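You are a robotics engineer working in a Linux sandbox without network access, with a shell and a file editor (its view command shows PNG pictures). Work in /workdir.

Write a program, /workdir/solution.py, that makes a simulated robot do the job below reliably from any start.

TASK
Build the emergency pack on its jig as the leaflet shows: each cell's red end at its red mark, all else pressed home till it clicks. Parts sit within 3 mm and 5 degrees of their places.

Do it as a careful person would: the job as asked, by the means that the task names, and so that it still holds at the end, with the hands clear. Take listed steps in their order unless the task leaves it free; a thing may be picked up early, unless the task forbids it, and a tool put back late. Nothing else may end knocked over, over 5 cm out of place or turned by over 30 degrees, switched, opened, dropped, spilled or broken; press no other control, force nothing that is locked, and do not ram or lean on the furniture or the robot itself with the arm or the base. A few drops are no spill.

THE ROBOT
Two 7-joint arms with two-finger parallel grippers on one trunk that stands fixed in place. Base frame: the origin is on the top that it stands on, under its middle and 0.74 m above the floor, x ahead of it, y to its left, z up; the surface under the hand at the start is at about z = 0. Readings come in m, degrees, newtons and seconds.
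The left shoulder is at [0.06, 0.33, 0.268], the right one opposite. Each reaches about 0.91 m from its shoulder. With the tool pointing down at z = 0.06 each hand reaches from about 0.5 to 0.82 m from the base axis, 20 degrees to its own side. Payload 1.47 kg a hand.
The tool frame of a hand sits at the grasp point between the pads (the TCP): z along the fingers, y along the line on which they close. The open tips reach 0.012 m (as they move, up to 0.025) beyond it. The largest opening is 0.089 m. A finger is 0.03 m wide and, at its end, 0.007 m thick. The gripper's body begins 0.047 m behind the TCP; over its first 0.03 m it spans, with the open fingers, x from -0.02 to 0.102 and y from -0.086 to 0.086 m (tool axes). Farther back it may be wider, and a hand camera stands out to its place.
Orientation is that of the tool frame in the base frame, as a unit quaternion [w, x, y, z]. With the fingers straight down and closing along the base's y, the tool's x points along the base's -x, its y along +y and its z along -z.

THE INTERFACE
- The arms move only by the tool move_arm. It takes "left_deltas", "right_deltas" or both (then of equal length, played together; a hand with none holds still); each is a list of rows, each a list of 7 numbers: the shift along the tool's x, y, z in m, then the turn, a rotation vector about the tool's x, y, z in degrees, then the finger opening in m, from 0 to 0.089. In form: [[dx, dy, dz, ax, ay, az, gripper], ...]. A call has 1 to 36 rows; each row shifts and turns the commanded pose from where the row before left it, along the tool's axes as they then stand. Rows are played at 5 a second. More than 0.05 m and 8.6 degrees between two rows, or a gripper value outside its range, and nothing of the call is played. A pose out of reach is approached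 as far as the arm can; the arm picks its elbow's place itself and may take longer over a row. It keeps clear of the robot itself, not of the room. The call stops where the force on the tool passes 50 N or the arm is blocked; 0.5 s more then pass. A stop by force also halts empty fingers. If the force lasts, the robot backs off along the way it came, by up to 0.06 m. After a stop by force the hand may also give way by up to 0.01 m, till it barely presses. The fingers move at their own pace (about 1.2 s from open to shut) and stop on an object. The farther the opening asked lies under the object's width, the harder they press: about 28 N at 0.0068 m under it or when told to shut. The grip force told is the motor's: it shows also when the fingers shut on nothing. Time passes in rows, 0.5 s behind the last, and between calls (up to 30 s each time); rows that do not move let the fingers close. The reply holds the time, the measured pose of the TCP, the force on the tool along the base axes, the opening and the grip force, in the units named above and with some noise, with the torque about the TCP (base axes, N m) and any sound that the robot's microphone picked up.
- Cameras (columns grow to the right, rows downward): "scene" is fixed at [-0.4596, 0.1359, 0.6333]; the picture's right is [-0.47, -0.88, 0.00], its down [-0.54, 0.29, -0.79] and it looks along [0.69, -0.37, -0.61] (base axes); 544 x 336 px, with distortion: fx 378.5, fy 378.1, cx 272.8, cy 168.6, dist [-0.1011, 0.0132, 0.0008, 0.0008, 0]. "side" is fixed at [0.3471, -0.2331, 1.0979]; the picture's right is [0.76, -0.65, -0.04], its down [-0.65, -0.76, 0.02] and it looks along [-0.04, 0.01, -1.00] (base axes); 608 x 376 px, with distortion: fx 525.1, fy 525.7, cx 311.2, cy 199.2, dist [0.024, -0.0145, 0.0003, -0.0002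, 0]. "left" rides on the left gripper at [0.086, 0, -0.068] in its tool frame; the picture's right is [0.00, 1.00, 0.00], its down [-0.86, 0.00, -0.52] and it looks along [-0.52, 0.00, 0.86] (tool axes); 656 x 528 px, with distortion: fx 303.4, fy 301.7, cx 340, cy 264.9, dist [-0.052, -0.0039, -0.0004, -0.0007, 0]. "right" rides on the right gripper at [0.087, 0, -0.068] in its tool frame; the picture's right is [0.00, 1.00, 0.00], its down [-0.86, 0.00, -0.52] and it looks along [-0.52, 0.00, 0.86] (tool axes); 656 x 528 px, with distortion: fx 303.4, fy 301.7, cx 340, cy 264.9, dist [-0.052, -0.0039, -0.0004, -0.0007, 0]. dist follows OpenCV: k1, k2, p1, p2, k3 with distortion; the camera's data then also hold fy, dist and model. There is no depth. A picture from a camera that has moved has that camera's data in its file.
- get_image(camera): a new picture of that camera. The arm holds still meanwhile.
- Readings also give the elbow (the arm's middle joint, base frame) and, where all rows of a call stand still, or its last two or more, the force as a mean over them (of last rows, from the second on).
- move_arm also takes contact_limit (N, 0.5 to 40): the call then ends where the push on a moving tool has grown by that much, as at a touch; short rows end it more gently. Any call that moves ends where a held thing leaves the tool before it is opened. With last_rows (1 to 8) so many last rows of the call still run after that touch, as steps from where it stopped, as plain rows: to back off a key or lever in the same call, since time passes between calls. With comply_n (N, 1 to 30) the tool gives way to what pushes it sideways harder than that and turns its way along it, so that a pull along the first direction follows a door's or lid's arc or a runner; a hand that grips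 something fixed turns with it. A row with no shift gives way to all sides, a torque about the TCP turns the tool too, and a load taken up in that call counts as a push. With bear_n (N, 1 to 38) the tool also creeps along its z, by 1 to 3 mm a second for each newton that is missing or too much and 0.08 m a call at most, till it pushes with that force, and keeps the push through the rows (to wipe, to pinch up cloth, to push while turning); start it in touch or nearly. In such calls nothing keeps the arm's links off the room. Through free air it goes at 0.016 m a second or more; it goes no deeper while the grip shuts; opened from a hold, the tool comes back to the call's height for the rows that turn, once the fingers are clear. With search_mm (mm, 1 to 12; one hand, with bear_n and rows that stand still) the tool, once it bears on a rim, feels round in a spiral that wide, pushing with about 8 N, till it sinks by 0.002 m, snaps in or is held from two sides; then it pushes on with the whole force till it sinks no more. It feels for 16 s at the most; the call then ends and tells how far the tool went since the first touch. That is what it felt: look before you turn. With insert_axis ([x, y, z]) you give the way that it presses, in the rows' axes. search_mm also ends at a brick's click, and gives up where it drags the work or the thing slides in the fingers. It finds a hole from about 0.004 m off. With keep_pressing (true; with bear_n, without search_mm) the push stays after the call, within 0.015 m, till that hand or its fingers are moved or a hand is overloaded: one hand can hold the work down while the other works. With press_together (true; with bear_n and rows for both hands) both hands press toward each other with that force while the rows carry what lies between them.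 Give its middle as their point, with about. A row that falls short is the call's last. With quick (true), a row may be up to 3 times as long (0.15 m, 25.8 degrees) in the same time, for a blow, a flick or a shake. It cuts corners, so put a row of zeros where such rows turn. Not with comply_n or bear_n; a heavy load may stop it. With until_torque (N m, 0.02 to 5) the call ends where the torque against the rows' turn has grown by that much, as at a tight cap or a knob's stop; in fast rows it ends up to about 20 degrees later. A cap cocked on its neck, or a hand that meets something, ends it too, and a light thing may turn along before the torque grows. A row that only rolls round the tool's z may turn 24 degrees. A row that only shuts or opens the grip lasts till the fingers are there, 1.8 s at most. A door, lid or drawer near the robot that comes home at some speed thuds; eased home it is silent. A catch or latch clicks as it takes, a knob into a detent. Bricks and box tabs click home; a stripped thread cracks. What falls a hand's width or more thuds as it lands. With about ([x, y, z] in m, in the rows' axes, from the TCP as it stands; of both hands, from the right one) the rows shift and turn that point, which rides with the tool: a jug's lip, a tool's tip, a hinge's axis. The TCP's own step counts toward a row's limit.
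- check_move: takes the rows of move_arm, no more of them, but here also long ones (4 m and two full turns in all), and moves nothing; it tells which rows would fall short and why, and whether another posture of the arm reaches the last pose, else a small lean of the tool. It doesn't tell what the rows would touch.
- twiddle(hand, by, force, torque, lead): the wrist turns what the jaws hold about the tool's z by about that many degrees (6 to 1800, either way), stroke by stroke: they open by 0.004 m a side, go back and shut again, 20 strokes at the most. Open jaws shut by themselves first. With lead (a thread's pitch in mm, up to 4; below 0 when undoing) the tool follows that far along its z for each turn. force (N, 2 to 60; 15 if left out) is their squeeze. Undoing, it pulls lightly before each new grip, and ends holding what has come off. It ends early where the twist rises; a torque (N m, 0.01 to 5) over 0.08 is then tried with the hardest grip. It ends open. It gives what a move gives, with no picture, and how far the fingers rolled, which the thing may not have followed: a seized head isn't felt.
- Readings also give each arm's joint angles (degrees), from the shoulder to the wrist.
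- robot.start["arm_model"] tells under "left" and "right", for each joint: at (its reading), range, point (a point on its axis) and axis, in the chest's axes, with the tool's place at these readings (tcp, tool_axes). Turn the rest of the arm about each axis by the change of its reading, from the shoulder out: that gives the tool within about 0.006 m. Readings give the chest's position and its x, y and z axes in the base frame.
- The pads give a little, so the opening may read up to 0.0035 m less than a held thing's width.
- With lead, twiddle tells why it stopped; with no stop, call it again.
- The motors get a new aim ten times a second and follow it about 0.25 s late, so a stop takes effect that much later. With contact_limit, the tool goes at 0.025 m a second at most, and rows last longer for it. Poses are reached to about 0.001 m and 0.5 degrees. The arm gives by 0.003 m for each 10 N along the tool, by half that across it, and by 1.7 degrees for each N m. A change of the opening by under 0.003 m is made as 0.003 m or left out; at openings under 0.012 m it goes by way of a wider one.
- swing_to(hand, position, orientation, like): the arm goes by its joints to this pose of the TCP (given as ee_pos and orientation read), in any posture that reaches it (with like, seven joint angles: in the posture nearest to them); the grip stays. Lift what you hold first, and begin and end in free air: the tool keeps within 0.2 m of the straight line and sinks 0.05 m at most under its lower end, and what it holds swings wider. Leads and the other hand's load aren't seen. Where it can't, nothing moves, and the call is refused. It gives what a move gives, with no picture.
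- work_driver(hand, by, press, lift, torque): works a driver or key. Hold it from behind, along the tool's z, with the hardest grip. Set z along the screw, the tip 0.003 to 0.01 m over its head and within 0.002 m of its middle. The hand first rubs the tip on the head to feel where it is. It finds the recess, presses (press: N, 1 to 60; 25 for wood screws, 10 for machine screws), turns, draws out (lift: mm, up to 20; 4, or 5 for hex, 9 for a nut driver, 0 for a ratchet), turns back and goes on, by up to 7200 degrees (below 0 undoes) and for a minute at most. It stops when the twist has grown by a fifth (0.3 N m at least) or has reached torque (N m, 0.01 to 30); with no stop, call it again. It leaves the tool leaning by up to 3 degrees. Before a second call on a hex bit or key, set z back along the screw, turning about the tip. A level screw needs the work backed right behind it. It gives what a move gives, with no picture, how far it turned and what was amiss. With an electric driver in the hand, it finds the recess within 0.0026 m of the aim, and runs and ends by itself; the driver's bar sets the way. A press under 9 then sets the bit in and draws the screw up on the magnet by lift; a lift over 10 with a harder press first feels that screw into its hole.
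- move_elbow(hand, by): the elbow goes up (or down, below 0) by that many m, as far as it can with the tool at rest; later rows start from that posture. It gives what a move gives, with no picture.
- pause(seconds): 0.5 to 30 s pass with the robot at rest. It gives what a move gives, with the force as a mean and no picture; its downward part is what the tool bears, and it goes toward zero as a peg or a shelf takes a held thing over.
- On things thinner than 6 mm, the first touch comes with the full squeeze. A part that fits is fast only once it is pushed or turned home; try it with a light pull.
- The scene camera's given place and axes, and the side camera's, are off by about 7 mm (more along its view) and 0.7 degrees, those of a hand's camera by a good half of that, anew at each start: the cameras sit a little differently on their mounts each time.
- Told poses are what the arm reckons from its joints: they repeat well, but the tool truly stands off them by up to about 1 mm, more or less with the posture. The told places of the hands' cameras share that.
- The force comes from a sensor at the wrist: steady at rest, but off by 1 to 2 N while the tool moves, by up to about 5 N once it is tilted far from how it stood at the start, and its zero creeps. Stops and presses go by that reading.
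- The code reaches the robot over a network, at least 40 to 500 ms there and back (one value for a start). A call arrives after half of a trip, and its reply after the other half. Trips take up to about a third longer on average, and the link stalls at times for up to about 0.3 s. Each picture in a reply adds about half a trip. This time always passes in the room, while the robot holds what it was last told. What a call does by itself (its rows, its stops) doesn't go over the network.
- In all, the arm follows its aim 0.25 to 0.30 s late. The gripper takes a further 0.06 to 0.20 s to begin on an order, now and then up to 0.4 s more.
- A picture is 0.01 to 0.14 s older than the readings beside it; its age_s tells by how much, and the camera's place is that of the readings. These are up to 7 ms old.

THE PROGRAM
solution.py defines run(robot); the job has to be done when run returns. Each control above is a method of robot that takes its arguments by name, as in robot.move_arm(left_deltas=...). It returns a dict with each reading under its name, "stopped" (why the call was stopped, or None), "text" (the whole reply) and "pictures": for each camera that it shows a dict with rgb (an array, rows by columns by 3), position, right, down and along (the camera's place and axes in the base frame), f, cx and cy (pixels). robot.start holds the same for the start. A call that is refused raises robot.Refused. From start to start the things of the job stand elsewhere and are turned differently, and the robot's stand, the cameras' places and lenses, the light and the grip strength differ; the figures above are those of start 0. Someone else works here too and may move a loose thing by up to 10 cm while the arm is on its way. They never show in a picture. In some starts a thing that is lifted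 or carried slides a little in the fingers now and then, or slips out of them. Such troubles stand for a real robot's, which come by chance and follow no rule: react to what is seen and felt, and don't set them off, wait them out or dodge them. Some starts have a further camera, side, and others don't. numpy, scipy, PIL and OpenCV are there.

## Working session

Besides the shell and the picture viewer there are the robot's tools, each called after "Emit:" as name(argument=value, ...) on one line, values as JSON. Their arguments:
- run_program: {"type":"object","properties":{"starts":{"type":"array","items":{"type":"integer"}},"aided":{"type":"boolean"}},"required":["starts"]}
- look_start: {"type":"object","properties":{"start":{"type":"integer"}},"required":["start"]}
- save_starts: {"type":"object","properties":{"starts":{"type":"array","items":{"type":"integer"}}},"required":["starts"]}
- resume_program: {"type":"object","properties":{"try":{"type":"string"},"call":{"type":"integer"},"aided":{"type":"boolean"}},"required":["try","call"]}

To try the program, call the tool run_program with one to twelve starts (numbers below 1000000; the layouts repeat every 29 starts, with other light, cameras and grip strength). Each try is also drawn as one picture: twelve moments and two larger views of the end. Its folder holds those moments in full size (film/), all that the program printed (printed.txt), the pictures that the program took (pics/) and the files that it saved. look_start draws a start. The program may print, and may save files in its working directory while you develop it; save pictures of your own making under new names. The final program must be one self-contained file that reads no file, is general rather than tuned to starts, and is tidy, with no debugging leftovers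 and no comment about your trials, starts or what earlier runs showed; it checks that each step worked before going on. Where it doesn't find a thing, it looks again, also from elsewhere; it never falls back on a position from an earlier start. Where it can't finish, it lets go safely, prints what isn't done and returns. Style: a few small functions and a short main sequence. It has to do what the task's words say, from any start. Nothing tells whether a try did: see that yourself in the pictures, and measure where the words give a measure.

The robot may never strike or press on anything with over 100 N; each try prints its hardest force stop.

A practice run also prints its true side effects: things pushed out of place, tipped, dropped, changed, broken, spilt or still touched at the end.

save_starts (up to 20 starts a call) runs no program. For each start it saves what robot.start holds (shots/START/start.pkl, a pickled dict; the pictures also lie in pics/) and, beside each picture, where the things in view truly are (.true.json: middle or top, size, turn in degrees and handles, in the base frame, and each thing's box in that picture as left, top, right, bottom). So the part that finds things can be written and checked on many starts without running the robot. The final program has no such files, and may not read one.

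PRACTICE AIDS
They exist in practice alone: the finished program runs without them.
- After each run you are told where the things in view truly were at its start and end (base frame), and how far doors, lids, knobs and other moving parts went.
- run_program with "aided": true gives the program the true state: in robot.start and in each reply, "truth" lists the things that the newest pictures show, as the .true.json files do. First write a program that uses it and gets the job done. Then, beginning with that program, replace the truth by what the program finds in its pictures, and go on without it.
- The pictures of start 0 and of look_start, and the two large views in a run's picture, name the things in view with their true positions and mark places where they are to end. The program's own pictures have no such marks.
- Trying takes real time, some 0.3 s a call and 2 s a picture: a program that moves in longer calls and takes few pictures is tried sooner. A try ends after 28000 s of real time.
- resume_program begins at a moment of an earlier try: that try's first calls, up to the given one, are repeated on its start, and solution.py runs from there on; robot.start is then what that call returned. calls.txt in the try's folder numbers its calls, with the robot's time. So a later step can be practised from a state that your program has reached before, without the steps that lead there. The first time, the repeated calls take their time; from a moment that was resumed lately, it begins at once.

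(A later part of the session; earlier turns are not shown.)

```bash
cd /workdir && cat src/a_geom.py src/b1_shape.py src/b2_see.py
```

```text
"""Builds the emergency pack on its jig, in the order of the leaflet.

Every part is found and measured with the hand cameras against a model of its shape. A part that lies
on its side or out of good reach is first stood up or moved to a free spot. It is then taken from
above, lined up with its seat in one picture, pressed till it clicks and looked at once more.
Poses are 4 x 4 matrices in the base frame, in metres; the shapes of the parts are in millimetres.
"""
import collections
import contextlib
import copy
import functools
import itertools

import cv2
import numpy as np
from scipy.spatial import ConvexHull
from scipy.spatial.transform import Rotation

MM = 1e-3


class Failure(Exception):
    """The job cannot go on."""


class Trouble(Failure):
    """A step did not work out, but may be tried again."""


# ---------------------------------------------------------------- poses

def shift(x=0., y=0., z=0.):
    T = np.eye(4)
    T[:3, 3] = x, y, z
    return T


def turn(x=0., y=0., z=0.):
    """The rotation by a rotation vector in degrees."""
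    T = np.eye(4)
    T[:3, :3] = cv2.Rodrigues(np.radians([x, y, z]))[0]
    return T


def inverse(T):
    return np.linalg.inv(T)


def moved(T, points):
    return np.asarray(points) @ T[:3, :3].T + T[:3, 3]


def rotation_vector(T):
    return Rotation.from_matrix(T[:3, :3]).as_rotvec(degrees=True)


def gap(A, B):
    """How far two poses are apart: metres and degrees."""
    D = inverse(A) @ B
    return np.linalg.norm(D[:3, 3]), np.linalg.norm(rotation_vector(D))


def heading(v):
    return np.degrees(np.arctan2(v[1], v[0]))


def down(yaw=0., pitch=0.):
    """The tool pointing down, its camera facing along yaw; pitch swings the fingers that way."""
    return turn(z=yaw) @ turn(y=180 - pitch)


def raised(T, height):
    return shift(z=height) @ T


def spun(T, point, x=0., y=0., yaw=0.):
    """A pose turned about the upright through a point, and shifted along the bench."""
    return shift(point[0] + x, point[1] + y) @ turn(z=yaw) @ shift(-point[0], -point[1]) @ T


def nudge(x):
    """A small change of pose: millimetres and degrees."""
    return shift(*np.multiply(x[:3], MM)) @ turn(*x[3:6])


# ---------------------------------------------------------------- shapes

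COLOURS = {'bench': (66, 97, 130), 'white': (205, 207, 203), 'grey': (118, 124, 126), 'black': (42, 43, 44),
           'red': (180, 58, 55), 'orange': (204, 118, 50), 'yellow': (200, 178, 62), 'green': (54, 139, 75),
           'lime': (105, 181, 88), 'olive': (55, 97, 64), 'blue': (40, 80, 170), 'wall': (78, 108, 106),
           'metal': (125, 135, 145), 'hidden': (1, 1, 1)}
CODE = {name: code for code, name in enumerate(COLOURS)}


def box(colour, x, y, z, bevel=0.):
    """A box between these limits, its edges bevelled."""
    corners = np.array(list(itertools.product(x, y, z)), float)
    inward = -bevel * np.sign(corners - corners.mean(0))
    return colour, np.concatenate([corners + inward * (1 - axis) for axis in np.eye(3)])


def drum(colour, x, y, *profile):
    """A round piece about an upright axis, from its (radius, height) pairs."""
    angles = np.arange(24) * np.pi / 12
    return colour, np.array([(x + r * np.cos(a), y + r * np.sin(a), z) for r, z in profile for a in angles])


def patch(colour, x, y, z):
    return box(colour, x, y, (z, z + .05))


def spot(colour, x, y, radius, z):
    return drum(colour, x, y, (radius, z), (radius, z + .05))


def about(middle, size):
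    return middle - size / 2, middle + size / 2


def crosses(eye, rays, low, high):
    """Which rays pass through the box between two corners."""
    with np.errstate(divide='ignore', invalid='ignore'):
        a, b = (low - eye) / rays, (high - eye) / rays
    return np.maximum(np.minimum(a, b).max(-1), 0) < np.maximum(a, b).min(-1)


class Shape:
    """A thing made of coloured convex pieces."""

    def __init__(self, *pieces):
        self.hulls = [ConvexHull(vertices * MM) for _, vertices in pieces]
        self.planes = [np.unique(hull.equations.round(7), axis=0) for hull in self.hulls]
        self.colours = np.array([CODE[colour] for colour, _ in pieces])
        self.corners = np.concatenate([hull.points for hull in self.hulls])
        self.low, self.high = self.corners.min(0), self.corners.max(0)
        self.middle, self.size = (self.low + self.high) / 2, self.high - self.low

    def hit(self, pose, rays):
        """The depth and the piece that rays from the origin meet first; the shape is at pose."""
        eye, rays = inverse(pose)[:3, 3], rays @ pose[:3, :3]
        depth, piece = np.full(len(rays), np.inf), np.full(len(rays), -1)
        near = np.flatnonzero(crosses(eye, rays, self.low, self.high))
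        with np.errstate(divide='ignore', invalid='ignore'):
            for index, planes in enumerate(self.planes if len(near) else []):
                slope = planes[:, :3] @ rays[near].T
                t = -(planes[:, :3] @ eye + planes[:, 3])[:, None] / slope
                enter, leave = np.where(slope < 0, t, 0).max(0), np.where(slope >= 0, t, np.inf).min(0)
                first = (enter < leave) & (enter > 0) & (enter < depth[near])
                depth[near[first]], piece[near[first]] = enter[first], index
        return depth, piece

    def edges(self):
        """Samples along all edges: their piece, place and direction, and the two faces that meet there."""
        samples = []
        for owner, hull in enumerate(self.hulls):
            for a, (corners, neighbours) in enumerate(zip(hull.simplices, hull.neighbors)):
                for k, b in enumerate(neighbours):
                    if a < b and hull.equations[a, :3] @ hull.equations[b, :3] < .9999:
                        p, q = hull.points[np.delete(corners, k)]
                        length = np.linalg.norm(q - p)
                        count = int(min(length / MM + .6, 14 + length / MM / 4))
                        samples += [(owner, *(p + (q - p) * (n + .5) / count), *(q - p) / length,
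                                     *hull.equations[[a, b]].ravel()) for n in range(count)]
        samples = np.array(samples)
        return samples[:, 0].astype(int), samples[:, 1:4], samples[:, 4:7], samples[:, 7:].reshape(-1, 2, 4)

    def skin(self):
        """Samples of the surface: their place, their outward direction times their area, and their colour."""
        scatter = self.middle + self.size * np.random.default_rng(0).uniform(-.48, .48, (1500, 3))
        samples = []
        for way in np.r_[np.eye(3), -np.eye(3)]:
            eye = self.middle + 20 * way
            depth, piece = self.hit(shift(*-eye), scatter - eye)
            for colour in np.unique(self.colours[piece[piece >= 0]]):
                found = np.flatnonzero((piece >= 0) & (self.colours[piece] == colour))
                area = len(found) / len(found[:20]) / abs(way @ self.size)
                samples += [(*(eye + depth[i] * (scatter[i] - eye)), *way * area, colour) for i in found[:20]]
        samples = np.array(samples)
        return samples[:, :3], samples[:, 3:6], samples[:, 6].astype(int)

    def frame(self, margin=0., count=5):
        """Points along the edges of the box around the shape."""
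        grid = np.array(list(itertools.product(np.linspace(-1, 1, count), repeat=3)))
        return self.middle + grid[(abs(grid) == 1).sum(1) > 1] * (self.size / 2 + margin)


# ---------------------------------------------------------------- pictures

PALETTE = np.array(list(COLOURS.values()), np.float32)
FAMILY = np.array([CODE[{'white': 'grey', 'lime': 'green', 'olive': 'green'}.get(name, name)] for name in COLOURS])


def chroma(rgb):
    return (rgb + .3) / (rgb.sum(-1, keepdims=True) + .9)


def balance(rgb):
    """A picture smoothed a little, with the blue of the bench brought to its known shade."""
    hue, saturation, value = cv2.split(cv2.cvtColor(rgb, cv2.COLOR_RGB2HSV))
    mat = rgb[(hue > 97) & (hue < 116) & (saturation > 80) & (value > 35)]
    gain = PALETTE[CODE['bench']] / np.median(mat, 0) if len(mat) > 2000 else 1
    return cv2.GaussianBlur((rgb * gain).astype(np.float32), (0, 0), .6)


def classify(rgb):
    """The code of the nearest known colour for each pixel."""
    codes = np.uint8([CODE[name] for name in COLOURS if name not in ('white', 'black', 'blue', 'metal', 'hidden')])
    shares, known, light = chroma(rgb), chroma(PALETTE[codes]), rgb.mean(2)
    classes = codes[(shares @ known.T - (known ** 2).sum(1) / 2).argmax(2)]
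    classes[(classes == CODE['bench']) & (shares[..., 2] - shares[..., 1] > .16)] = CODE['blue']
    dull = (classes == CODE['grey']) | (classes == CODE['wall'])
    classes[(light < 18) | dull & (light < 78)] = CODE['black']
    return classes


class Picture:
    """A picture with its camera. scene lists the known things in view; those in riders move with the camera."""

    def __init__(self, data):
        self.rgb, self.camera, self.scene, self.riders = balance(data['rgb']), shift(*data['position']), [], {}
        self.camera[:3, :3] = Rotation.from_matrix(np.transpose([data['right'], data['down'], data['along']])).as_matrix()
        self.focal = np.array([data['f'], data.get('fy', data['f'])])
        self.centre = np.array([data['cx'], data['cy']])
        self.lens = np.array(data.get('dist', [0] * 5), float)
        self.classes = classify(self.rgb)

    @property
    def eye(self):
        return self.camera[:3, 3]

    def pixels(self, local):
        """Where points given in the camera's frame show."""
        x, y = np.moveaxis(local[..., :2] / np.maximum(local[..., 2:], 1e-3), -1, 0)
        k1, k2, p1, p2, k3 = self.lens
        r2 = np.minimum(x * x + y * y, 3)
        k = 1 + r2 * (k1 + r2 * (k2 + r2 * k3))
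        bent = [x * k + 2 * p1 * x * y + p2 * (r2 + 2 * x * x), y * k + p1 * (r2 + 2 * y * y) + 2 * p2 * x * y]
        return np.stack(bent, -1) * self.focal + self.centre

    def project(self, points):
        return self.pixels(moved(inverse(self.camera), points))

    def rays(self, pixels):
        """The directions of pixels in the camera's frame."""
        flat = (np.reshape(pixels, (-1, 1, 2)) - self.centre) / self.focal
        flat = cv2.undistortPointsIter(flat, np.eye(3), self.lens, None, None, (cv2.TERM_CRITERIA_COUNT, 12, 0))
        return np.c_[flat[:, 0], np.ones(len(flat))]

    def ground(self, pixels, height):
        """The points at this height that show at the pixels."""
        rays = self.rays(pixels) @ self.camera[:3, :3].T
        return self.eye + rays * ((height - self.eye[2]) / np.minimum(rays[:, 2:], -1e-3))

    def inside(self, pixels, border=4):
        return ((pixels > border) & (pixels < np.subtract(self.rgb.shape[1::-1], border + 1))).all(-1)

    def colour_at(self, pixels):
        inside = self.inside(pixels, 0)
        x, y = np.moveaxis(np.where(inside[..., None], pixels + .5, 0).astype(int), -1, 0)
        return np.where(inside, self.classes[y, x], CODE['hidden'])

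    def hide(self, covered, spared=()):
        """Marks as hidden the pixels for whose rays (base frame) the function holds, but for some colours."""
        height, width = self.classes.shape
        grid = np.stack(np.meshgrid(np.arange(1.5, width, 4), np.arange(1.5, height, 4)), -1)
        rays = self.rays(grid) @ self.camera[:3, :3].T
        mask = covered(rays / np.linalg.norm(rays, axis=1)[:, None]).reshape(grid.shape[:2]).astype(np.uint8)
        mask = cv2.resize(mask, (width, height), interpolation=cv2.INTER_NEAREST) > np.isin(self.classes, spared)
        self.classes[mask] = CODE['hidden']

    def blobs(self, family):
        """The patches of a family of colours: their middles, and their areas as if they were on the bench."""
        mask = cv2.morphologyEx((FAMILY[self.classes] == family).astype(np.uint8), cv2.MORPH_OPEN, np.ones((2, 2)))
        _, _, stats, middles = cv2.connectedComponentsWithStats(mask)
        for area, middle in zip(stats[1:, 4], middles[1:] - .5):
            if area > 12:
                sight = moved(inverse(self.camera), self.ground(middle, .01)[0])
                if np.linalg.norm(sight) < 1.6:
                    yield middle, area * sight[2] ** 3 / np.linalg.norm(sight) / self.focal.prod()

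    def cast(self, pixels, thing, local):
        """For each pixel the depth, the colour and the piece of the thing (or -1) that the models show there."""
        rays = self.rays(pixels)
        depth, piece = thing.kind.shape.hit(local, rays)
        colour = np.where(piece < 0, CODE['bench'], thing.kind.shape.colours[piece])
        for other, pose in ({other: inverse(self.camera) @ other.pose for other in self.scene} | self.riders).items():
            if other is not thing:
                d, p = other.kind.shape.hit(pose, rays)
                nearer = d < depth - MM * (piece >= 0)
                depth[nearer], colour[nearer], piece[nearer] = d[nearer], other.kind.shape.colours[p[nearer]], -1
        return depth, colour, piece

    def backdrop(self):
        """For each pixel the depth of the known things, and how well they explain its colour."""
        height, width = self.classes.shape
        grid = np.stack(np.meshgrid(np.arange(.5, width, 2), np.arange(.5, height, 2)), -1)
        depth, colour, _ = self.cast(grid, self.scene[0], inverse(self.camera) @ self.scene[0].pose)
        depth = np.minimum(depth, moved(inverse(self.camera), self.ground(grid, 0))[:, 2])
        depth, colour = (v.reshape(grid.shape[:2]).repeat(2, 0).repeat(2, 1)[:height, :width] for v in (depth, colour))
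        explained = np.max([LIKENESS[np.roll(colour, by, (0, 1)), self.classes]
                            for by in itertools.product((-2, 0, 2), repeat=2)], 0)
        return np.dstack([depth, explained]).astype(np.float32)


def blend(pictures):
    """A picture of what several from one hand camera have in common: the fingers."""
    common = copy.copy(pictures[0])
    common.rgb, common.scene, common.riders = np.median([picture.rgb for picture in pictures], 0), [], {}
    return common


def sample(image, pixels):
    pixels = pixels.astype(np.float32)
    return cv2.remap(image, pixels[..., 0], pixels[..., 1], cv2.INTER_LINEAR, borderMode=cv2.BORDER_REPLICATE)


def outline(picture, thing, local):
    """The points of a thing that show as borders between colours, their normals and the colours on both sides."""
    owner, points, along, faces = thing.kind.shape.edges
    sides, placed = faces @ inverse(local)[:, 3], moved(local, points)
    index = np.flatnonzero(sides[:, 0] * sides[:, 1] < 0)
    index = index[picture.inside(picture.pixels(placed[index])) & (placed[index, 2] > .02)]
    if not len(index):
        return np.zeros((0, 3)), np.zeros((0, 2)), np.zeros((2, 0, 3))
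    pixels = picture.pixels(placed[index])
    tangent = picture.pixels(placed[index] + along[index] @ local[:3, :3].T * MM) - pixels
    normal = tangent[:, ::-1] * (1, -1) / (np.linalg.norm(tangent, axis=1)[:, None] + 1e-9)
    found = picture.cast(np.r_[pixels - 1.5 * normal, pixels + 1.5 * normal], thing, local)
    depth, colour, piece = (np.reshape(v, (2, -1)) for v in found)
    own = piece == owner[index]
    keep = (own[0] != own[1]) & (colour[0] != colour[1]) & (colour != CODE['hidden']).all(0)
    keep &= np.where(own[0], depth[1], depth[0]) > placed[index, 2] - 2 * MM
    return points[index[keep]], normal[keep], PALETTE[colour[:, keep]]


def find_edges(picture, pixels, normals, colours, reach):
    """How far along its normal each expected border lies in the picture, and how clear it is."""
    if not len(pixels):
        return np.zeros(0), np.zeros(0)
    steps = np.arange(-reach - 2, reach + 2.1, .5)
    lines = pixels[:, None] + steps[:, None] * normals[:, None]
    across = normals[:, None, ::-1] * (1, -1)
    profile = sum(sample(picture.rgb, lines + side * across) for side in (-1, 0, 1)) / 3
    slope = np.linalg.norm(profile[:, 2:] - profile[:, :-2], axis=2)[:, 2:-2]
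    hue, light = (chroma(colours[1]) - chroma(colours[0]))[:, None], (colours[1] - colours[0]).mean(1)[:, None]
    size = np.linalg.norm(hue, axis=2)
    by_hue = ((chroma(profile[:, 6:]) - chroma(profile[:, :-6])) * hue).sum(2) / (.4 * size ** 2 + 1e-9)
    by_light = (abs(light) < 100) | ((profile[:, 6:] - profile[:, :-6]).sum(2) * light > 0)
    fitting = np.clip(np.where(size > .04, by_hue, by_light), 0, 1)[:, 1:-1]
    middle, each = slope[:, 1:-1], np.arange(len(pixels))
    score = ((middle >= slope[:, :-2]) & (middle > slope[:, 2:])) * fitting ** 2 * np.sqrt(middle)
    best = np.argmax(score * (1 - .3 * (steps[4:-4] / reach) ** 2), 1)
    before, top, after = (slope[each, best + k] for k in range(3))
    offset = steps[4 + best] + .25 * np.clip((before - after) / np.minimum(before - 2 * top + after, -1e-6), -1, 1)
    return offset, np.clip(score[each, best] - 1.5, 0, 2) / 2


def adjust(views, place, sigma, reaches):
    """Fits parameters to the edges in pictures.

    views lists (picture, thing); place(x) gives the pose of each thing in its camera's frame; sigma says how far
    each parameter may be from 0. Returns the parameters and the share of the edges that agree with them.
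    """
    x, free, support = np.zeros(len(sigma)), np.flatnonzero(sigma), 0.
    for reach in reaches:
        seen, clear = [], []
        for (picture, thing), local in zip(views, place(x)):
            points, normals, colours = outline(picture, thing, local)
            pixels = picture.pixels(moved(local, points))
            offset, weight = find_edges(picture, pixels, normals, colours, reach)
            seen.append((picture, points, normals, (pixels * normals).sum(1) + offset))
            clear.append(weight)
        clear = np.concatenate(clear)
        if len(clear) < 10:
            return x, 0.

        def misfit(x):
            return np.concatenate([(picture.pixels(moved(local, points)) * normals).sum(1) - found
                                   for (picture, points, normals, found), local in zip(seen, place(x))])

        error = misfit(x)
        J = np.stack([(misfit(x + .01 * np.eye(len(x))[k]) - error) / .01 for k in free], 1)
        dx, prior = np.zeros(len(free)), 1 / np.array(sigma, float)[free] ** 2
        for width in np.geomspace(reach, max(.5, reach / 5), 6):
            weight = clear / (1 + ((error + J @ dx) / width) ** 2) ** 2
            dx = -np.linalg.solve((J.T * weight) @ J + np.diag(prior), (J.T * weight) @ error + prior * x[free])
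        x[free] += dx
        support = np.mean((clear > .1) / (1 + (error + J @ dx) ** 4))
    return x, support


def settle(thing, pictures, reaches=(5, 3, 2), sigma=(3, 3, 0, 0, 0, 8)):
    """The pose of a thing on the bench that fits the pictures best, and how well it does."""
    around = shift(*thing.middle)

    def pose(x):
        return around @ nudge(x) @ inverse(around) @ thing.pose

    x, support = adjust([(picture, thing) for picture in pictures],
                        lambda x: [inverse(picture.camera) @ pose(x) for picture in pictures], sigma, reaches)
    return pose(x), support



def presence(picture, thing, pose):
    """The share of a thing's edges that a picture shows at a pose: of those across it or along it, whichever is less."""
    points, normals, colours = outline(picture, thing, inverse(picture.camera) @ pose)
    pixels, *shifted = (picture.project(moved(pose, points + way)) for way in (0, (MM, 0, 0), (0, MM, 0)))
    offset, clear = find_edges(picture, pixels, normals, colours, 3)
    sway = abs(((shifted - pixels) * normals).sum(2))
    return min(sway @ ((clear > .1) & (abs(offset) < 1.5)) / (sway.sum(1) + 1e-9))
```

```bash
cd /workdir && cat src/b3_parts.py src/b4_find.py
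```

```text
# ---------------------------------------------------------------- the parts and their places

def resting(shape, *turns):
    """The poses in which a shape lies on the bench after these turns, its middle over the origin."""
    poses = [shift(*-moved(T, shape.middle)) @ T for T in turns]
    return [raised(T, -moved(T, shape.corners)[:, 2].min()) for T in poses]


class Kind:
    """A kind of thing. It is recognised by its mark colour, and looks the same after its twin turns.

    It is held over the point hold (x, y, lowest fingertip height), across width, with the camera facing along
    facing. It first meets its seat entry millimetres above it, and is past all rims below the height inside.
    A push fit clicks, the others drop in. One that is let go above its seat is then pressed on its top.
    socket is the size of the hole in its bottom.
    """

    def __init__(self, name, mark, pieces, hold=(0, 0, 0), facing=0, width=0, entry=0, clicks=False, twins=(0,),
                 socket=None):
        self.name, self.mark, self.shape, self.socket = name, CODE[mark], Shape(*pieces), socket
        self.hold, self.facing, self.width, self.entry = np.multiply(hold, MM), facing, width * MM, entry * MM
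        self.clicks, self.twins = clicks, [turn(z=angle) for angle in twins]
        self.inside = max(2.2, entry - 1.5 if clicks else .45 * entry) * MM
        self.small, self.let_go = self.shape.size.max() < .025, 0.
        falls = [turn(x=90), turn(y=90), turn(x=180)] if self.small else []
        self.rests = resting(self.shape, turn(), *falls)


def brick(name, colour, size, socket, hold, facing, *marks):
    body = box(colour, about(0, size[0]), about(0, size[1]), (0, size[2]), .7)
    return Kind(name, colour, [body, *marks], hold, facing, size[0 if facing else 1], 6.4, True, (0, 180), socket)


def knob(name, colour, stem):
    pieces = [drum(colour, 0, 0, (7.3, 3), (7.9, 3.8), (7.9, 11.7), (5.8, 13.8)), drum(colour, 0, 0, (stem, 0), (stem, 3))]
    return Kind(name, colour, pieces, (0, 0, 4.5), 0, 16, 3.4, True, range(0, 360, 30))


def hood(colour, half, closed):
    """The walls of the lid and of the cover, closed at one end."""
    return [box(colour, (-half, half), (-28.9, 28.9), (27.5, 29.9)),
            box(colour, (closed * (half - 2.5), closed * half), (-28.9, 28.9), (0, 29.9)),
            *[box(colour, (-half, half), (side * 26.5, side * 28.9), (0, 29.9)) for side in (-1, 1)]]


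BAYS = ((34.25, 1), (68.5, -1), (102.75, 1))
JIG = Kind('jig', 'grey', [patch('grey', (-159.5, 159.5), (-49.5, 49.5), 8.7),
                           *[drum('yellow', x, 10, (3, 10), (3, 16.2), (1.2, 19.6)) for x in (-135, 135)]])
JIG.rests = [np.eye(4)]
LEAFLET = Kind('leaflet', 'grey', [patch('white', (-210, 210), (3, 305), 0)])
LEAN = turn(x=60)
CASE = Kind('case', 'red', [
    box('white', (-128, 128), (-29, 29), (0, 3.7)), box('white', (-142, 142), (1, 19), (0, 3.6)),
    *[box('white', (-125, 125), (23 * side, 26 * side), (1, 10.7)) for side in (-1, 1)],
    *[box('white', (122 * side, 125 * side), (-26, 26), (1, 10.7)) for side in (-1, 1)],
    *[box('white', about(x + side, 2.5), (-16, 16), (1, 16)) for x, _ in BAYS for side in (-13.25, 13.25)],
    *[box('white', about(-111, 5.6), about(y, 9.6), (1, 10.3)) for y in (-11.75, 11.75)],
    *[patch('red', about(x, 16), about(14.8 * side, 10.2), 3.7) for x, side in BAYS]], (10, 0, 5), 0, 52, 9.6)
BOARD = Kind('board', 'yellow', [
    box('olive', (-53, 53), (-22, 22), (0, 1.6)),
    patch('orange', about(-42, 15.3), about(11.2, 20.4), 1.6), box('black', about(-42, 5.6), about(11.2, 11), (1, 7.6)),
    patch('lime', about(-42, 15.3), about(-11.2, 20.4), 1.6), box('black', about(-42, 5.6), about(-11.2, 8), (1, 7.6)),
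    patch('blue', about(-5, 18.2), about(10.5, 18.4), 1.6), box('black', about(-5, 9.6), about(10.5, 8.3), (1, 7.6)),
    patch('red', about(-5, 20.2), about(-13, 13.1), 1.6), box('black', about(-5, 11), about(-13, 3.9), (1, 7.6)),
    *[box('yellow', (20, 38), (2.5 * side, 10 * side), (1.6, 18.5), .8) for side in (-1, 1)],
    box('black', (19.8, 38.2), (-3.45, 3.45), (1.6, 18.8)),
    *[drum('black', 46, y, (3.7, 1.6), (3.7, 10.4)) for y in (-4, -14)]], (25, 0, 8), 0, 20, 6.5)
FUSE = brick('fuse', 'red', (19, 11, 16), (11.5, 4.5), (0, 0, 6), 0, patch('white', (-4.5, 4.5), (-1.6, 1.6), 16))
RELAY = brick('relay', 'blue', (17, 16, 16.7), (10, 9), (0, 9.5, 6), 90, patch('white', (-5.5, 5.5), (-4, 4), 16.7))
GREEN = brick('green terminal', 'lime', (13, 16, 16), (6, 8.5), (0, 2, 6), 90,
              *[spot('metal', 0, y, 2, 16) for y in (-4, 4)])
ORANGE = brick('orange terminal', 'orange', (13, 19, 16), (6, 11.5), (0, 4, 6), 90,
               *[spot('metal', 0, y, 2, 16) for y in (-6, 0, 6)])
CORD = brick('cord grip', 'black', (12, 18, 17), (6, 10), (0, 4, 10.5), 90)
CORD.let_go = 3.2 * MM  # any lower, the terminals leave the fingers no room to open
CELL = Kind('cell', 'yellow', [(colour, points[:, [1, 2, 0]] + (0, 0, 11.5)) for colour, points in (
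    drum('yellow', 0, 0, (10.2, -21.2), (11.45, -20), (11.45, 11)), spot('metal', 0, 0, 5, 21.2),
    drum('red', 0, 0, (11.45, 11), (11.45, 20), (10.2, 21.2)))], (0, 0, 9), 0, 43, 13)
CELL.twins = [shift(z=.0115) @ turn(y=angle) @ shift(z=-.0115) for angle in (0, -15, 15, -30, 30)]
CELL.rests = [raised(CELL.rests[0], 3.5 * MM), CELL.rests[0]]
LID = Kind('lid', 'green', [*hood('white', 96, 1), patch('green', (-10, 90), (-23, 23), 29.9),
                            *[spot(colour, x, 0, 10.5, 29.9) for colour, x in (('red', -70), ('green', -35))],
                            *[spot('white', x, 0, 8.3, 29.95) for x in (-70, -35)]], (5, 0, 10), 0, 58, 7, True)
COVER = Kind('cover', 'yellow', [*hood('grey', 30, -1), ('yellow', np.array([
    (x, y, z) for x, y in ((-14.1, -11.9), (14.1, -11.9), (0, 13.8)) for z in (29.9, 29.95)]))], (0, 0, 10), 0, 58, 7, True)
LENS, BUTTON = knob('lens', 'green', 3.5), knob('button', 'red', 4.5)

# How the large parts may come to lie after a fall.
UPSETS = {CASE: [turn(x=180)], BOARD: [turn(x=180) @ turn(y=10), turn(x=125), turn(x=-125)],
          LID: [turn(x=angle) for angle in (90, 180, 270)],
          COVER: [turn(x=angle) for angle in (90, 180, 270)] + [turn(y=90), turn(y=-90)]}

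Step = collections.namedtuple('Step', 'kind parent seat')


def step(kind, parent, x, y, z, yaw=0):
    return Step(kind, parent, shift(x * MM, y * MM, z * MM) @ turn(z=yaw))


# The leaflet's steps: each part, what it goes on, and where. On the jig, x runs from the terminals to the cells.
STEPS = [step(CASE, JIG, 0, 0, 10), step(BOARD, CASE, -42, 0, 6),
         step(FUSE, BOARD, -5, -13, 1.6), step(RELAY, BOARD, -5, 10.5, 1.6),
         step(GREEN, BOARD, -42, -11.2, 1.6, 180), step(ORANGE, BOARD, -42, 11.2, 1.6),
         step(CORD, CASE, -111, -11.75, 4, 180), step(CORD, CASE, -111, 11.75, 4),
         *[step(CELL, CASE, x, 0, 3.7, 90 - 90 * side) for x, side in BAYS],
         step(LID, CASE, 32, 0, 3.7), step(COVER, CASE, -98, 0, 3.7),
         step(LENS, LID, -35, 0, 26.5), step(BUTTON, LID, -70, 0, 26.5)]
KINDS = sorted({step.kind.name: step.kind for step in STEPS}.values(), key=lambda kind: -kind.shape.size.max())


class Thing:
    """A thing where it was last seen, from how far, and how well it matched.

    A sure one has been examined, and this way of lying matched best by lead. A stray one may lie on other things.
    """

    def __init__(self, kind, pose, distance=0., score=1.):
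        self.kind, self.pose, self.distance, self.score = kind, pose, distance, score
        self.sure, self.lead, self.stray = False, 0., False

    @property
    def middle(self):
        return moved(self.pose, self.kind.shape.middle)

    @property
    def corners(self):
        return moved(self.pose, self.kind.shape.corners)

    @property
    def upright(self):
        return self.pose[2, 2] > .8

    @property
    def merit(self):
        return self.score - self.distance + .3 * self.sure + .3 * (not self.kind.small)

    def block(self):
        return block(self.pose @ shift(*self.kind.shape.middle), self.kind.shape.size / 2)

    def pieces(self):
        """The thing as obstacles, piece by piece."""
        bounds = [(hull.min_bound, hull.max_bound) for hull in self.kind.shape.hulls]
        return [block(self.pose @ shift(*(low + high) / 2), (high - low) / 2) for low, high in bounds]


# ---------------------------------------------------------------- finding things in a picture

LIKENESS = .75 * (FAMILY[:, None] == FAMILY) + .25 * np.eye(len(COLOURS))
LIKENESS[CODE['white'], CODE['grey']] = 1
LIKENESS[[CODE['grey'], CODE['white'], CODE['black']], [CODE['black'], CODE['black'], CODE['grey']]] = .5
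LIKENESS[CODE['metal'], [CODE[name] for name in ('grey', 'bench', 'wall', 'black')]] = 1
LIKENESS[:, CODE['hidden']] = .45


def agreement(picture, kind, poses):
    """How well the colours on and around a thing at each of the poses agree with the picture, from 0 to 1."""
    shape, local = kind.shape, inverse(picture.camera) @ np.reshape(poses, (-1, 4, 4))
    points, areas, colours = shape.skin
    ring = shape.frame(2.5 * MM + .015 * shape.size.max())
    R, t = local[:, :3, :3], local[:, None, :3, 3]
    seen = picture.colour_at(picture.pixels(np.r_[points, ring] @ R.transpose(0, 2, 1) + t))
    eye = -t @ R
    weight = np.maximum(((eye - points) * areas).sum(2), 0)
    groups = colours[:, None] == np.unique(colours)
    shares = weight @ groups + 1e-9
    matches = (weight * LIKENESS[colours, seen[:, :len(points)]]) @ groups / shares
    shares = np.sqrt(shares / shares.sum(1, keepdims=True))
    around = np.full(len(COLOURS), .1)
    around[[CODE[name] for name in ('bench', 'wall', 'hidden', 'black')]] = 1, .7, .6, .5 + .5 * (kind is CELL)
    around[FAMILY == FAMILY[kind.mark]] = 0
    free = ~crosses(eye, ring - eye, shape.low - MM, shape.high + MM)
    clear = (free * around[seen[:, len(points):]]).sum(1) / (free.sum(1) + 1e-9)
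    return np.exp((shares * np.log(matches + .03)).sum(1) / shares.sum(1)) * clear


def planar(x, y, yaw):
    """Poses along the bench, for many places at once."""
    x, y, yaw = np.broadcast_arrays(x, y, np.radians(yaw))
    T = np.tile(np.eye(4), (yaw.size, 1, 1))
    T[:, 0, 3], T[:, 1, 3], T[:, 1, 0], T[:, 0, 0] = x.ravel(), y.ravel(), np.sin(yaw).ravel(), np.cos(yaw).ravel()
    T[:, 0, 1], T[:, 1, 1] = -T[:, 1, 0], T[:, 0, 0]
    return T


def climb(rate, poses, spread, rounds=4):
    """The best pose near the given ones, by scattering ever closer around those that rate highest."""
    random = np.random.default_rng(0)
    for narrowing in .6 ** np.arange(rounds):
        best = np.repeat(poses[np.argsort(-rate(poses))[:4]], 12, 0)
        steps = random.normal(0, narrowing, (3, len(best))) * (np.arange(len(best)) % 12 > 0)
        poses = best @ planar(steps[0] * spread, steps[1] * spread / 2, steps[2] * 6)
    rates = rate(poses)
    return poses[rates.argmax()], rates.max()


def match(picture, kind, rest, pixel):
    """The thing of this kind that agrees best with the picture, given that a mark of it shows at the pixel."""
    shape, poses = kind.shape, []
    yaws = np.arange(0, 360, 15 if kind.small else 6)
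    for hull in itertools.compress(shape.hulls[:1] if kind.small else shape.hulls, shape.colours == kind.mark):
        mark = moved(rest, hull.points.mean(0))
        poses.append(planar(*picture.ground(pixel, mark[2])[0, :2], yaws) @ shift(-mark[0], -mark[1]))
    pose, score = climb(lambda poses: agreement(picture, kind, poses @ rest), np.concatenate(poses),
                        .08 * shape.size.max(), 2 if kind.small else 5)
    return Thing(kind, pose @ rest, np.linalg.norm(pose[:3, 3] - picture.eye), score)


def shows(picture, thing, pixel, margin=3 * MM):
    """Whether the pixel lies on a thing."""
    local, shape = inverse(thing.pose) @ picture.camera, thing.kind.shape
    return crosses(local[:3, 3], picture.rays(pixel)[0] @ local[:3, :3].T, shape.low - margin, shape.high + margin)


def candidates(picture, kind, taken):
    """The things of one kind that the patches of its mark colour may belong to, outside the things taken."""
    marked = max(hull.area for hull in itertools.compress(kind.shape.hulls, kind.shape.colours == kind.mark))
    for pixel, area in picture.blobs(FAMILY[kind.mark]):
        if .04 * marked < area < marked and not any(shows(picture, thing, pixel) for thing in taken):
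            things = [match(picture, kind, rest, pixel) for rest in kind.rests[:3]]
            if kind is COVER:  # it is all but square, so only the edges of its sign tell which way it lies
                things = [Thing(kind, things[0].pose @ turn(z=yaw), things[0].distance, things[0].score)
                          for yaw in (0, 90, 180, 270)]
            for thing in things:
                if thing.score > .3 and not kind.small:
                    thing.pose, support = settle(thing, [picture], (16, 8, 4, 2), (8, 8, 0, 0, 0, 8))
                    thing.score = (agreement(picture, kind, thing.pose)[0] + support) / 2
            thing = max(things, key=lambda thing: thing.score + .04 * (thing is things[0] and kind is not COVER))
            if thing.score > .5:
                yield thing


def detect(picture, kinds, known):
    """The things of these kinds that a picture shows beside the known ones; the large ones are found first."""
    found = list(known)
    for small in (False, True):
        things = [thing for kind in kinds if kind.small == small for thing in candidates(picture, kind, found)]
        for thing in sorted(things, key=lambda thing: -thing.score):
            if not any(overlap(thing, other) for other in found):
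                found.append(thing)
    return found[len(known):]


def overlap(a, b):
    """Whether two things would take up the same room."""
    return any((abs(moved(inverse(p.pose), q.middle) - p.kind.shape.middle) < p.kind.shape.size / 2 + 5 * MM).all()
               for p, q in ((a, b), (b, a)))


def socket_evidence(thing, picture):
    """Up to 2 where a picture shows the socket of a brick as expected, down to -1 where it should and does not."""
    if thing.kind.socket is None:
        return 0.
    sight = moved(inverse(thing.pose), picture.eye)
    facing = np.clip((-sight[2] / np.linalg.norm(sight) - .15) / .2, 0, 1)
    sides = np.array([moved(turn(z=yaw), np.linspace((1, -.7, 0), (1, .7, 0), 7)) for yaw in (0, 90, 180, 270)])
    hole, face = np.multiply((*thing.kind.socket, 0), MM / 2), thing.kind.shape.size / 2
    pixels = picture.project(moved(thing.pose, np.r_[sides * hole * .55, sides * (hole + face) / 2]))
    if (picture.colour_at(pixels) == CODE['hidden']).any():
        return 0.
    inner, rim = sample(picture.rgb, pixels).max(2).mean(1).reshape(2, 4)
    dimming = .68 if thing.kind is CORD else .87
    return facing * np.clip((dimming - inner.mean() / (np.sort(rim)[1] + .1)) / .1, -1, 2)


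def identify(kinds, pictures, middle, expected):
    """The ways in which a small thing near a point may lie, the likeliest first, without repeats."""
    first, guesses = pictures[0], []
    for kind in kinds:
        for rest in kind.rests:
            rough = match(first, kind, rest, first.project(middle))
            fits = [settle(Thing(kind, spun(rough.pose, rough.middle, yaw=yaw)), pictures, (12, 8, 4)) for yaw in (0, 30, 60)]
            start = Thing(kind, max(fits, key=lambda fit: fit[1])[0])
            for yaw in (0, 90, 180, 270):
                thing = Thing(kind, spun(start.pose, start.middle, yaw=yaw))
                if not any(alike(thing, other) for other in guesses):
                    thing.pose, support = settle(thing, pictures, (10, 5, 3, 2))
                    thing.score = support + np.mean([agreement(picture, kind, thing.pose) for picture in pictures])
                    evidence = [socket_evidence(thing, picture) for picture in pictures]
                    thing.score += .3 * max(evidence, key=abs) + .25 * min(0, thing.pose[2, 2])
                    thing.score += expected.lead * (expected.sure and alike(thing, expected))
                    guesses.append(thing)
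    guesses.sort(key=lambda thing: -thing.score)
    return [thing for i, thing in enumerate(guesses) if not any(alike(thing, other) for other in guesses[:i])]


def novelty(picture, kind, poses):
    """How much better a thing at each of the poses explains a picture than the known things do without it."""
    points, areas, colours = kind.shape.skin
    sizes = np.linalg.norm(areas, axis=1)
    stress = 1 / np.sqrt((colours[:, None] == colours) @ sizes)  # small marks count for more than their area
    local = inverse(picture.camera) @ np.reshape(poses, (-1, 4, 4))
    R, t = local[:, :3, :3], local[:, None, :3, 3]
    placed = points @ R.transpose(0, 2, 1) + t
    pixels = picture.pixels(placed)
    depth, explained = np.moveaxis(sample(picture.backdrop, pixels), -1, 0)
    gain = np.where(placed[..., 2] < depth + MM, LIKENESS[colours, picture.colour_at(pixels)] - .8 * explained - .1, 0)
    weight = np.maximum((-t @ R)[:, 0] @ areas.T, 0) / np.linalg.norm(t, axis=2)
    return 4 * (weight * gain) @ stress / (sizes @ stress)


def proposals(picture, kind, colour, attitude, random, count=1200):
    """Random poses about an attitude that have a colour of the thing where the picture shows it unexpectedly."""
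    depth, explained = np.moveaxis(picture.backdrop, -1, 0)
    mask = (FAMILY[picture.classes] == FAMILY[colour]) & (LIKENESS[colour, picture.classes] > explained)
    rows, columns = np.nonzero(cv2.erode(mask.astype(np.uint8), np.ones((3, 3))))
    if not len(rows):
        return np.zeros((0, 4, 4))
    chosen, (points, _, colours) = random.integers(len(rows), size=count), kind.shape.skin
    nearer = depth[rows[chosen], columns[chosen]] - random.uniform(0, .012 + 1.4 * kind.shape.size[2], count)
    marks = moved(picture.camera, picture.rays(np.c_[columns, rows][chosen]) * nearer[:, None])
    poses = planar(0, 0, random.uniform(0, 360, count))
    tilts = random.normal(0, 120 if kind.shape.size.max() < .05 else 1 / kind.shape.size[[1, 0, 2]] ** .8, (count, 3))
    poses[:, :3, :3] = poses[:, :3, :3] @ Rotation.from_rotvec(tilts, degrees=True).as_matrix() @ attitude[:3, :3]
    poses[:, :3, 3] = marks - (poses[:, :3, :3] @ random.choice(points[colours == colour], count)[..., None])[..., 0]
    return poses


def tumble(rate, poses, shape, random):
    """The poses that rate highest, each improved by ever smaller random shifts and turns."""
    poses = poses[np.argsort(-rate(poses))[:40]]
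    for narrowing in .8 ** np.arange(14):
        steps = np.tile(np.eye(4), (20, 1, 1))
        levers = np.linalg.norm(shape.size * (1 - np.eye(3)), axis=1) / 2
        stride = narrowing * (2 * MM + .03 * shape.size.max())
        steps[1:, :3, :3] = Rotation.from_rotvec(random.normal(0, 1.5 * stride / levers, (19, 3))).as_matrix()
        steps[1:, :3, 3] = random.normal(0, stride, (19, 3))
        tried = poses[:, None] @ shift(*shape.middle) @ steps @ shift(*-shape.middle)
        rates = rate(tried).reshape(-1, 20)
        poses = tried[np.arange(len(tried)), rates.argmax(1)][np.argsort(-rates.max(1))[:max(6, int(.85 * len(tried)))]]
    return poses


def locate(kind, pictures, seat):
    """A thing that may lie anyhow on the known ones, perhaps on its seat; None if the pictures do not show it."""
    random, guesses = np.random.default_rng(0), []

    def rate(poses):
        return np.mean([novelty(picture, kind, poses) for picture in pictures], 0)

    straight = [raised(seat, height) for height in np.linspace(0, kind.entry, 3)]
    poses = list(straight)
    for colour, attitude in [(kind.mark, turn()), *[(kind.shape.colours[0], upset) for upset in UPSETS.get(kind, [])]]:
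        anyhow = [proposals(picture, kind, colour, attitude, random) for picture in pictures]
        poses.extend(tumble(rate, np.concatenate([straight, *anyhow]), kind.shape, random)[:6 if colour == kind.mark else 3])
    for index, pose in enumerate(poses):
        thing = Thing(kind, pose)
        thing.sure, tilt = index < len(straight), 2 if index < len(straight) else 8
        thing.pose, support = settle(thing, pictures, (8, 5, 3, 2), (2, 2, 2, tilt, tilt, tilt))
        thing.sure &= gap(thing.pose, seat)[1] < 20
        gain = rate(thing.pose)[0]
        thing.score = gain + support / 2 + .12 * thing.sure + .03 * thing.pose[2, 2]
        log('  stray', index, thing.middle * 1e3, rotation_vector(inverse(seat) @ thing.pose), gain, support)  #dev
        support -= .15 * (kind in UPSETS and not thing.upright)
        if gain > (.3 if kind.small else .07) and support > .3 and gain + support > .6 and thing.middle[2] > 2 * MM:
            guesses.append(thing)
    thing = max(guesses, key=lambda thing: thing.score, default=None)
    if thing and kind is CELL:
        roll = np.degrees(np.arctan2(thing.pose[2, 0], thing.pose[2, 2]))
        thing.pose = thing.pose @ shift(*kind.shape.middle) @ turn(y=roll) @ shift(*-kind.shape.middle)
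    log_located(thing, seat)  #dev
    return thing


def alike(a, b):
    return a.kind is b.kind and any(gap(a.pose @ twin, b.pose)[1] < 20 for twin in a.kind.twins)
```

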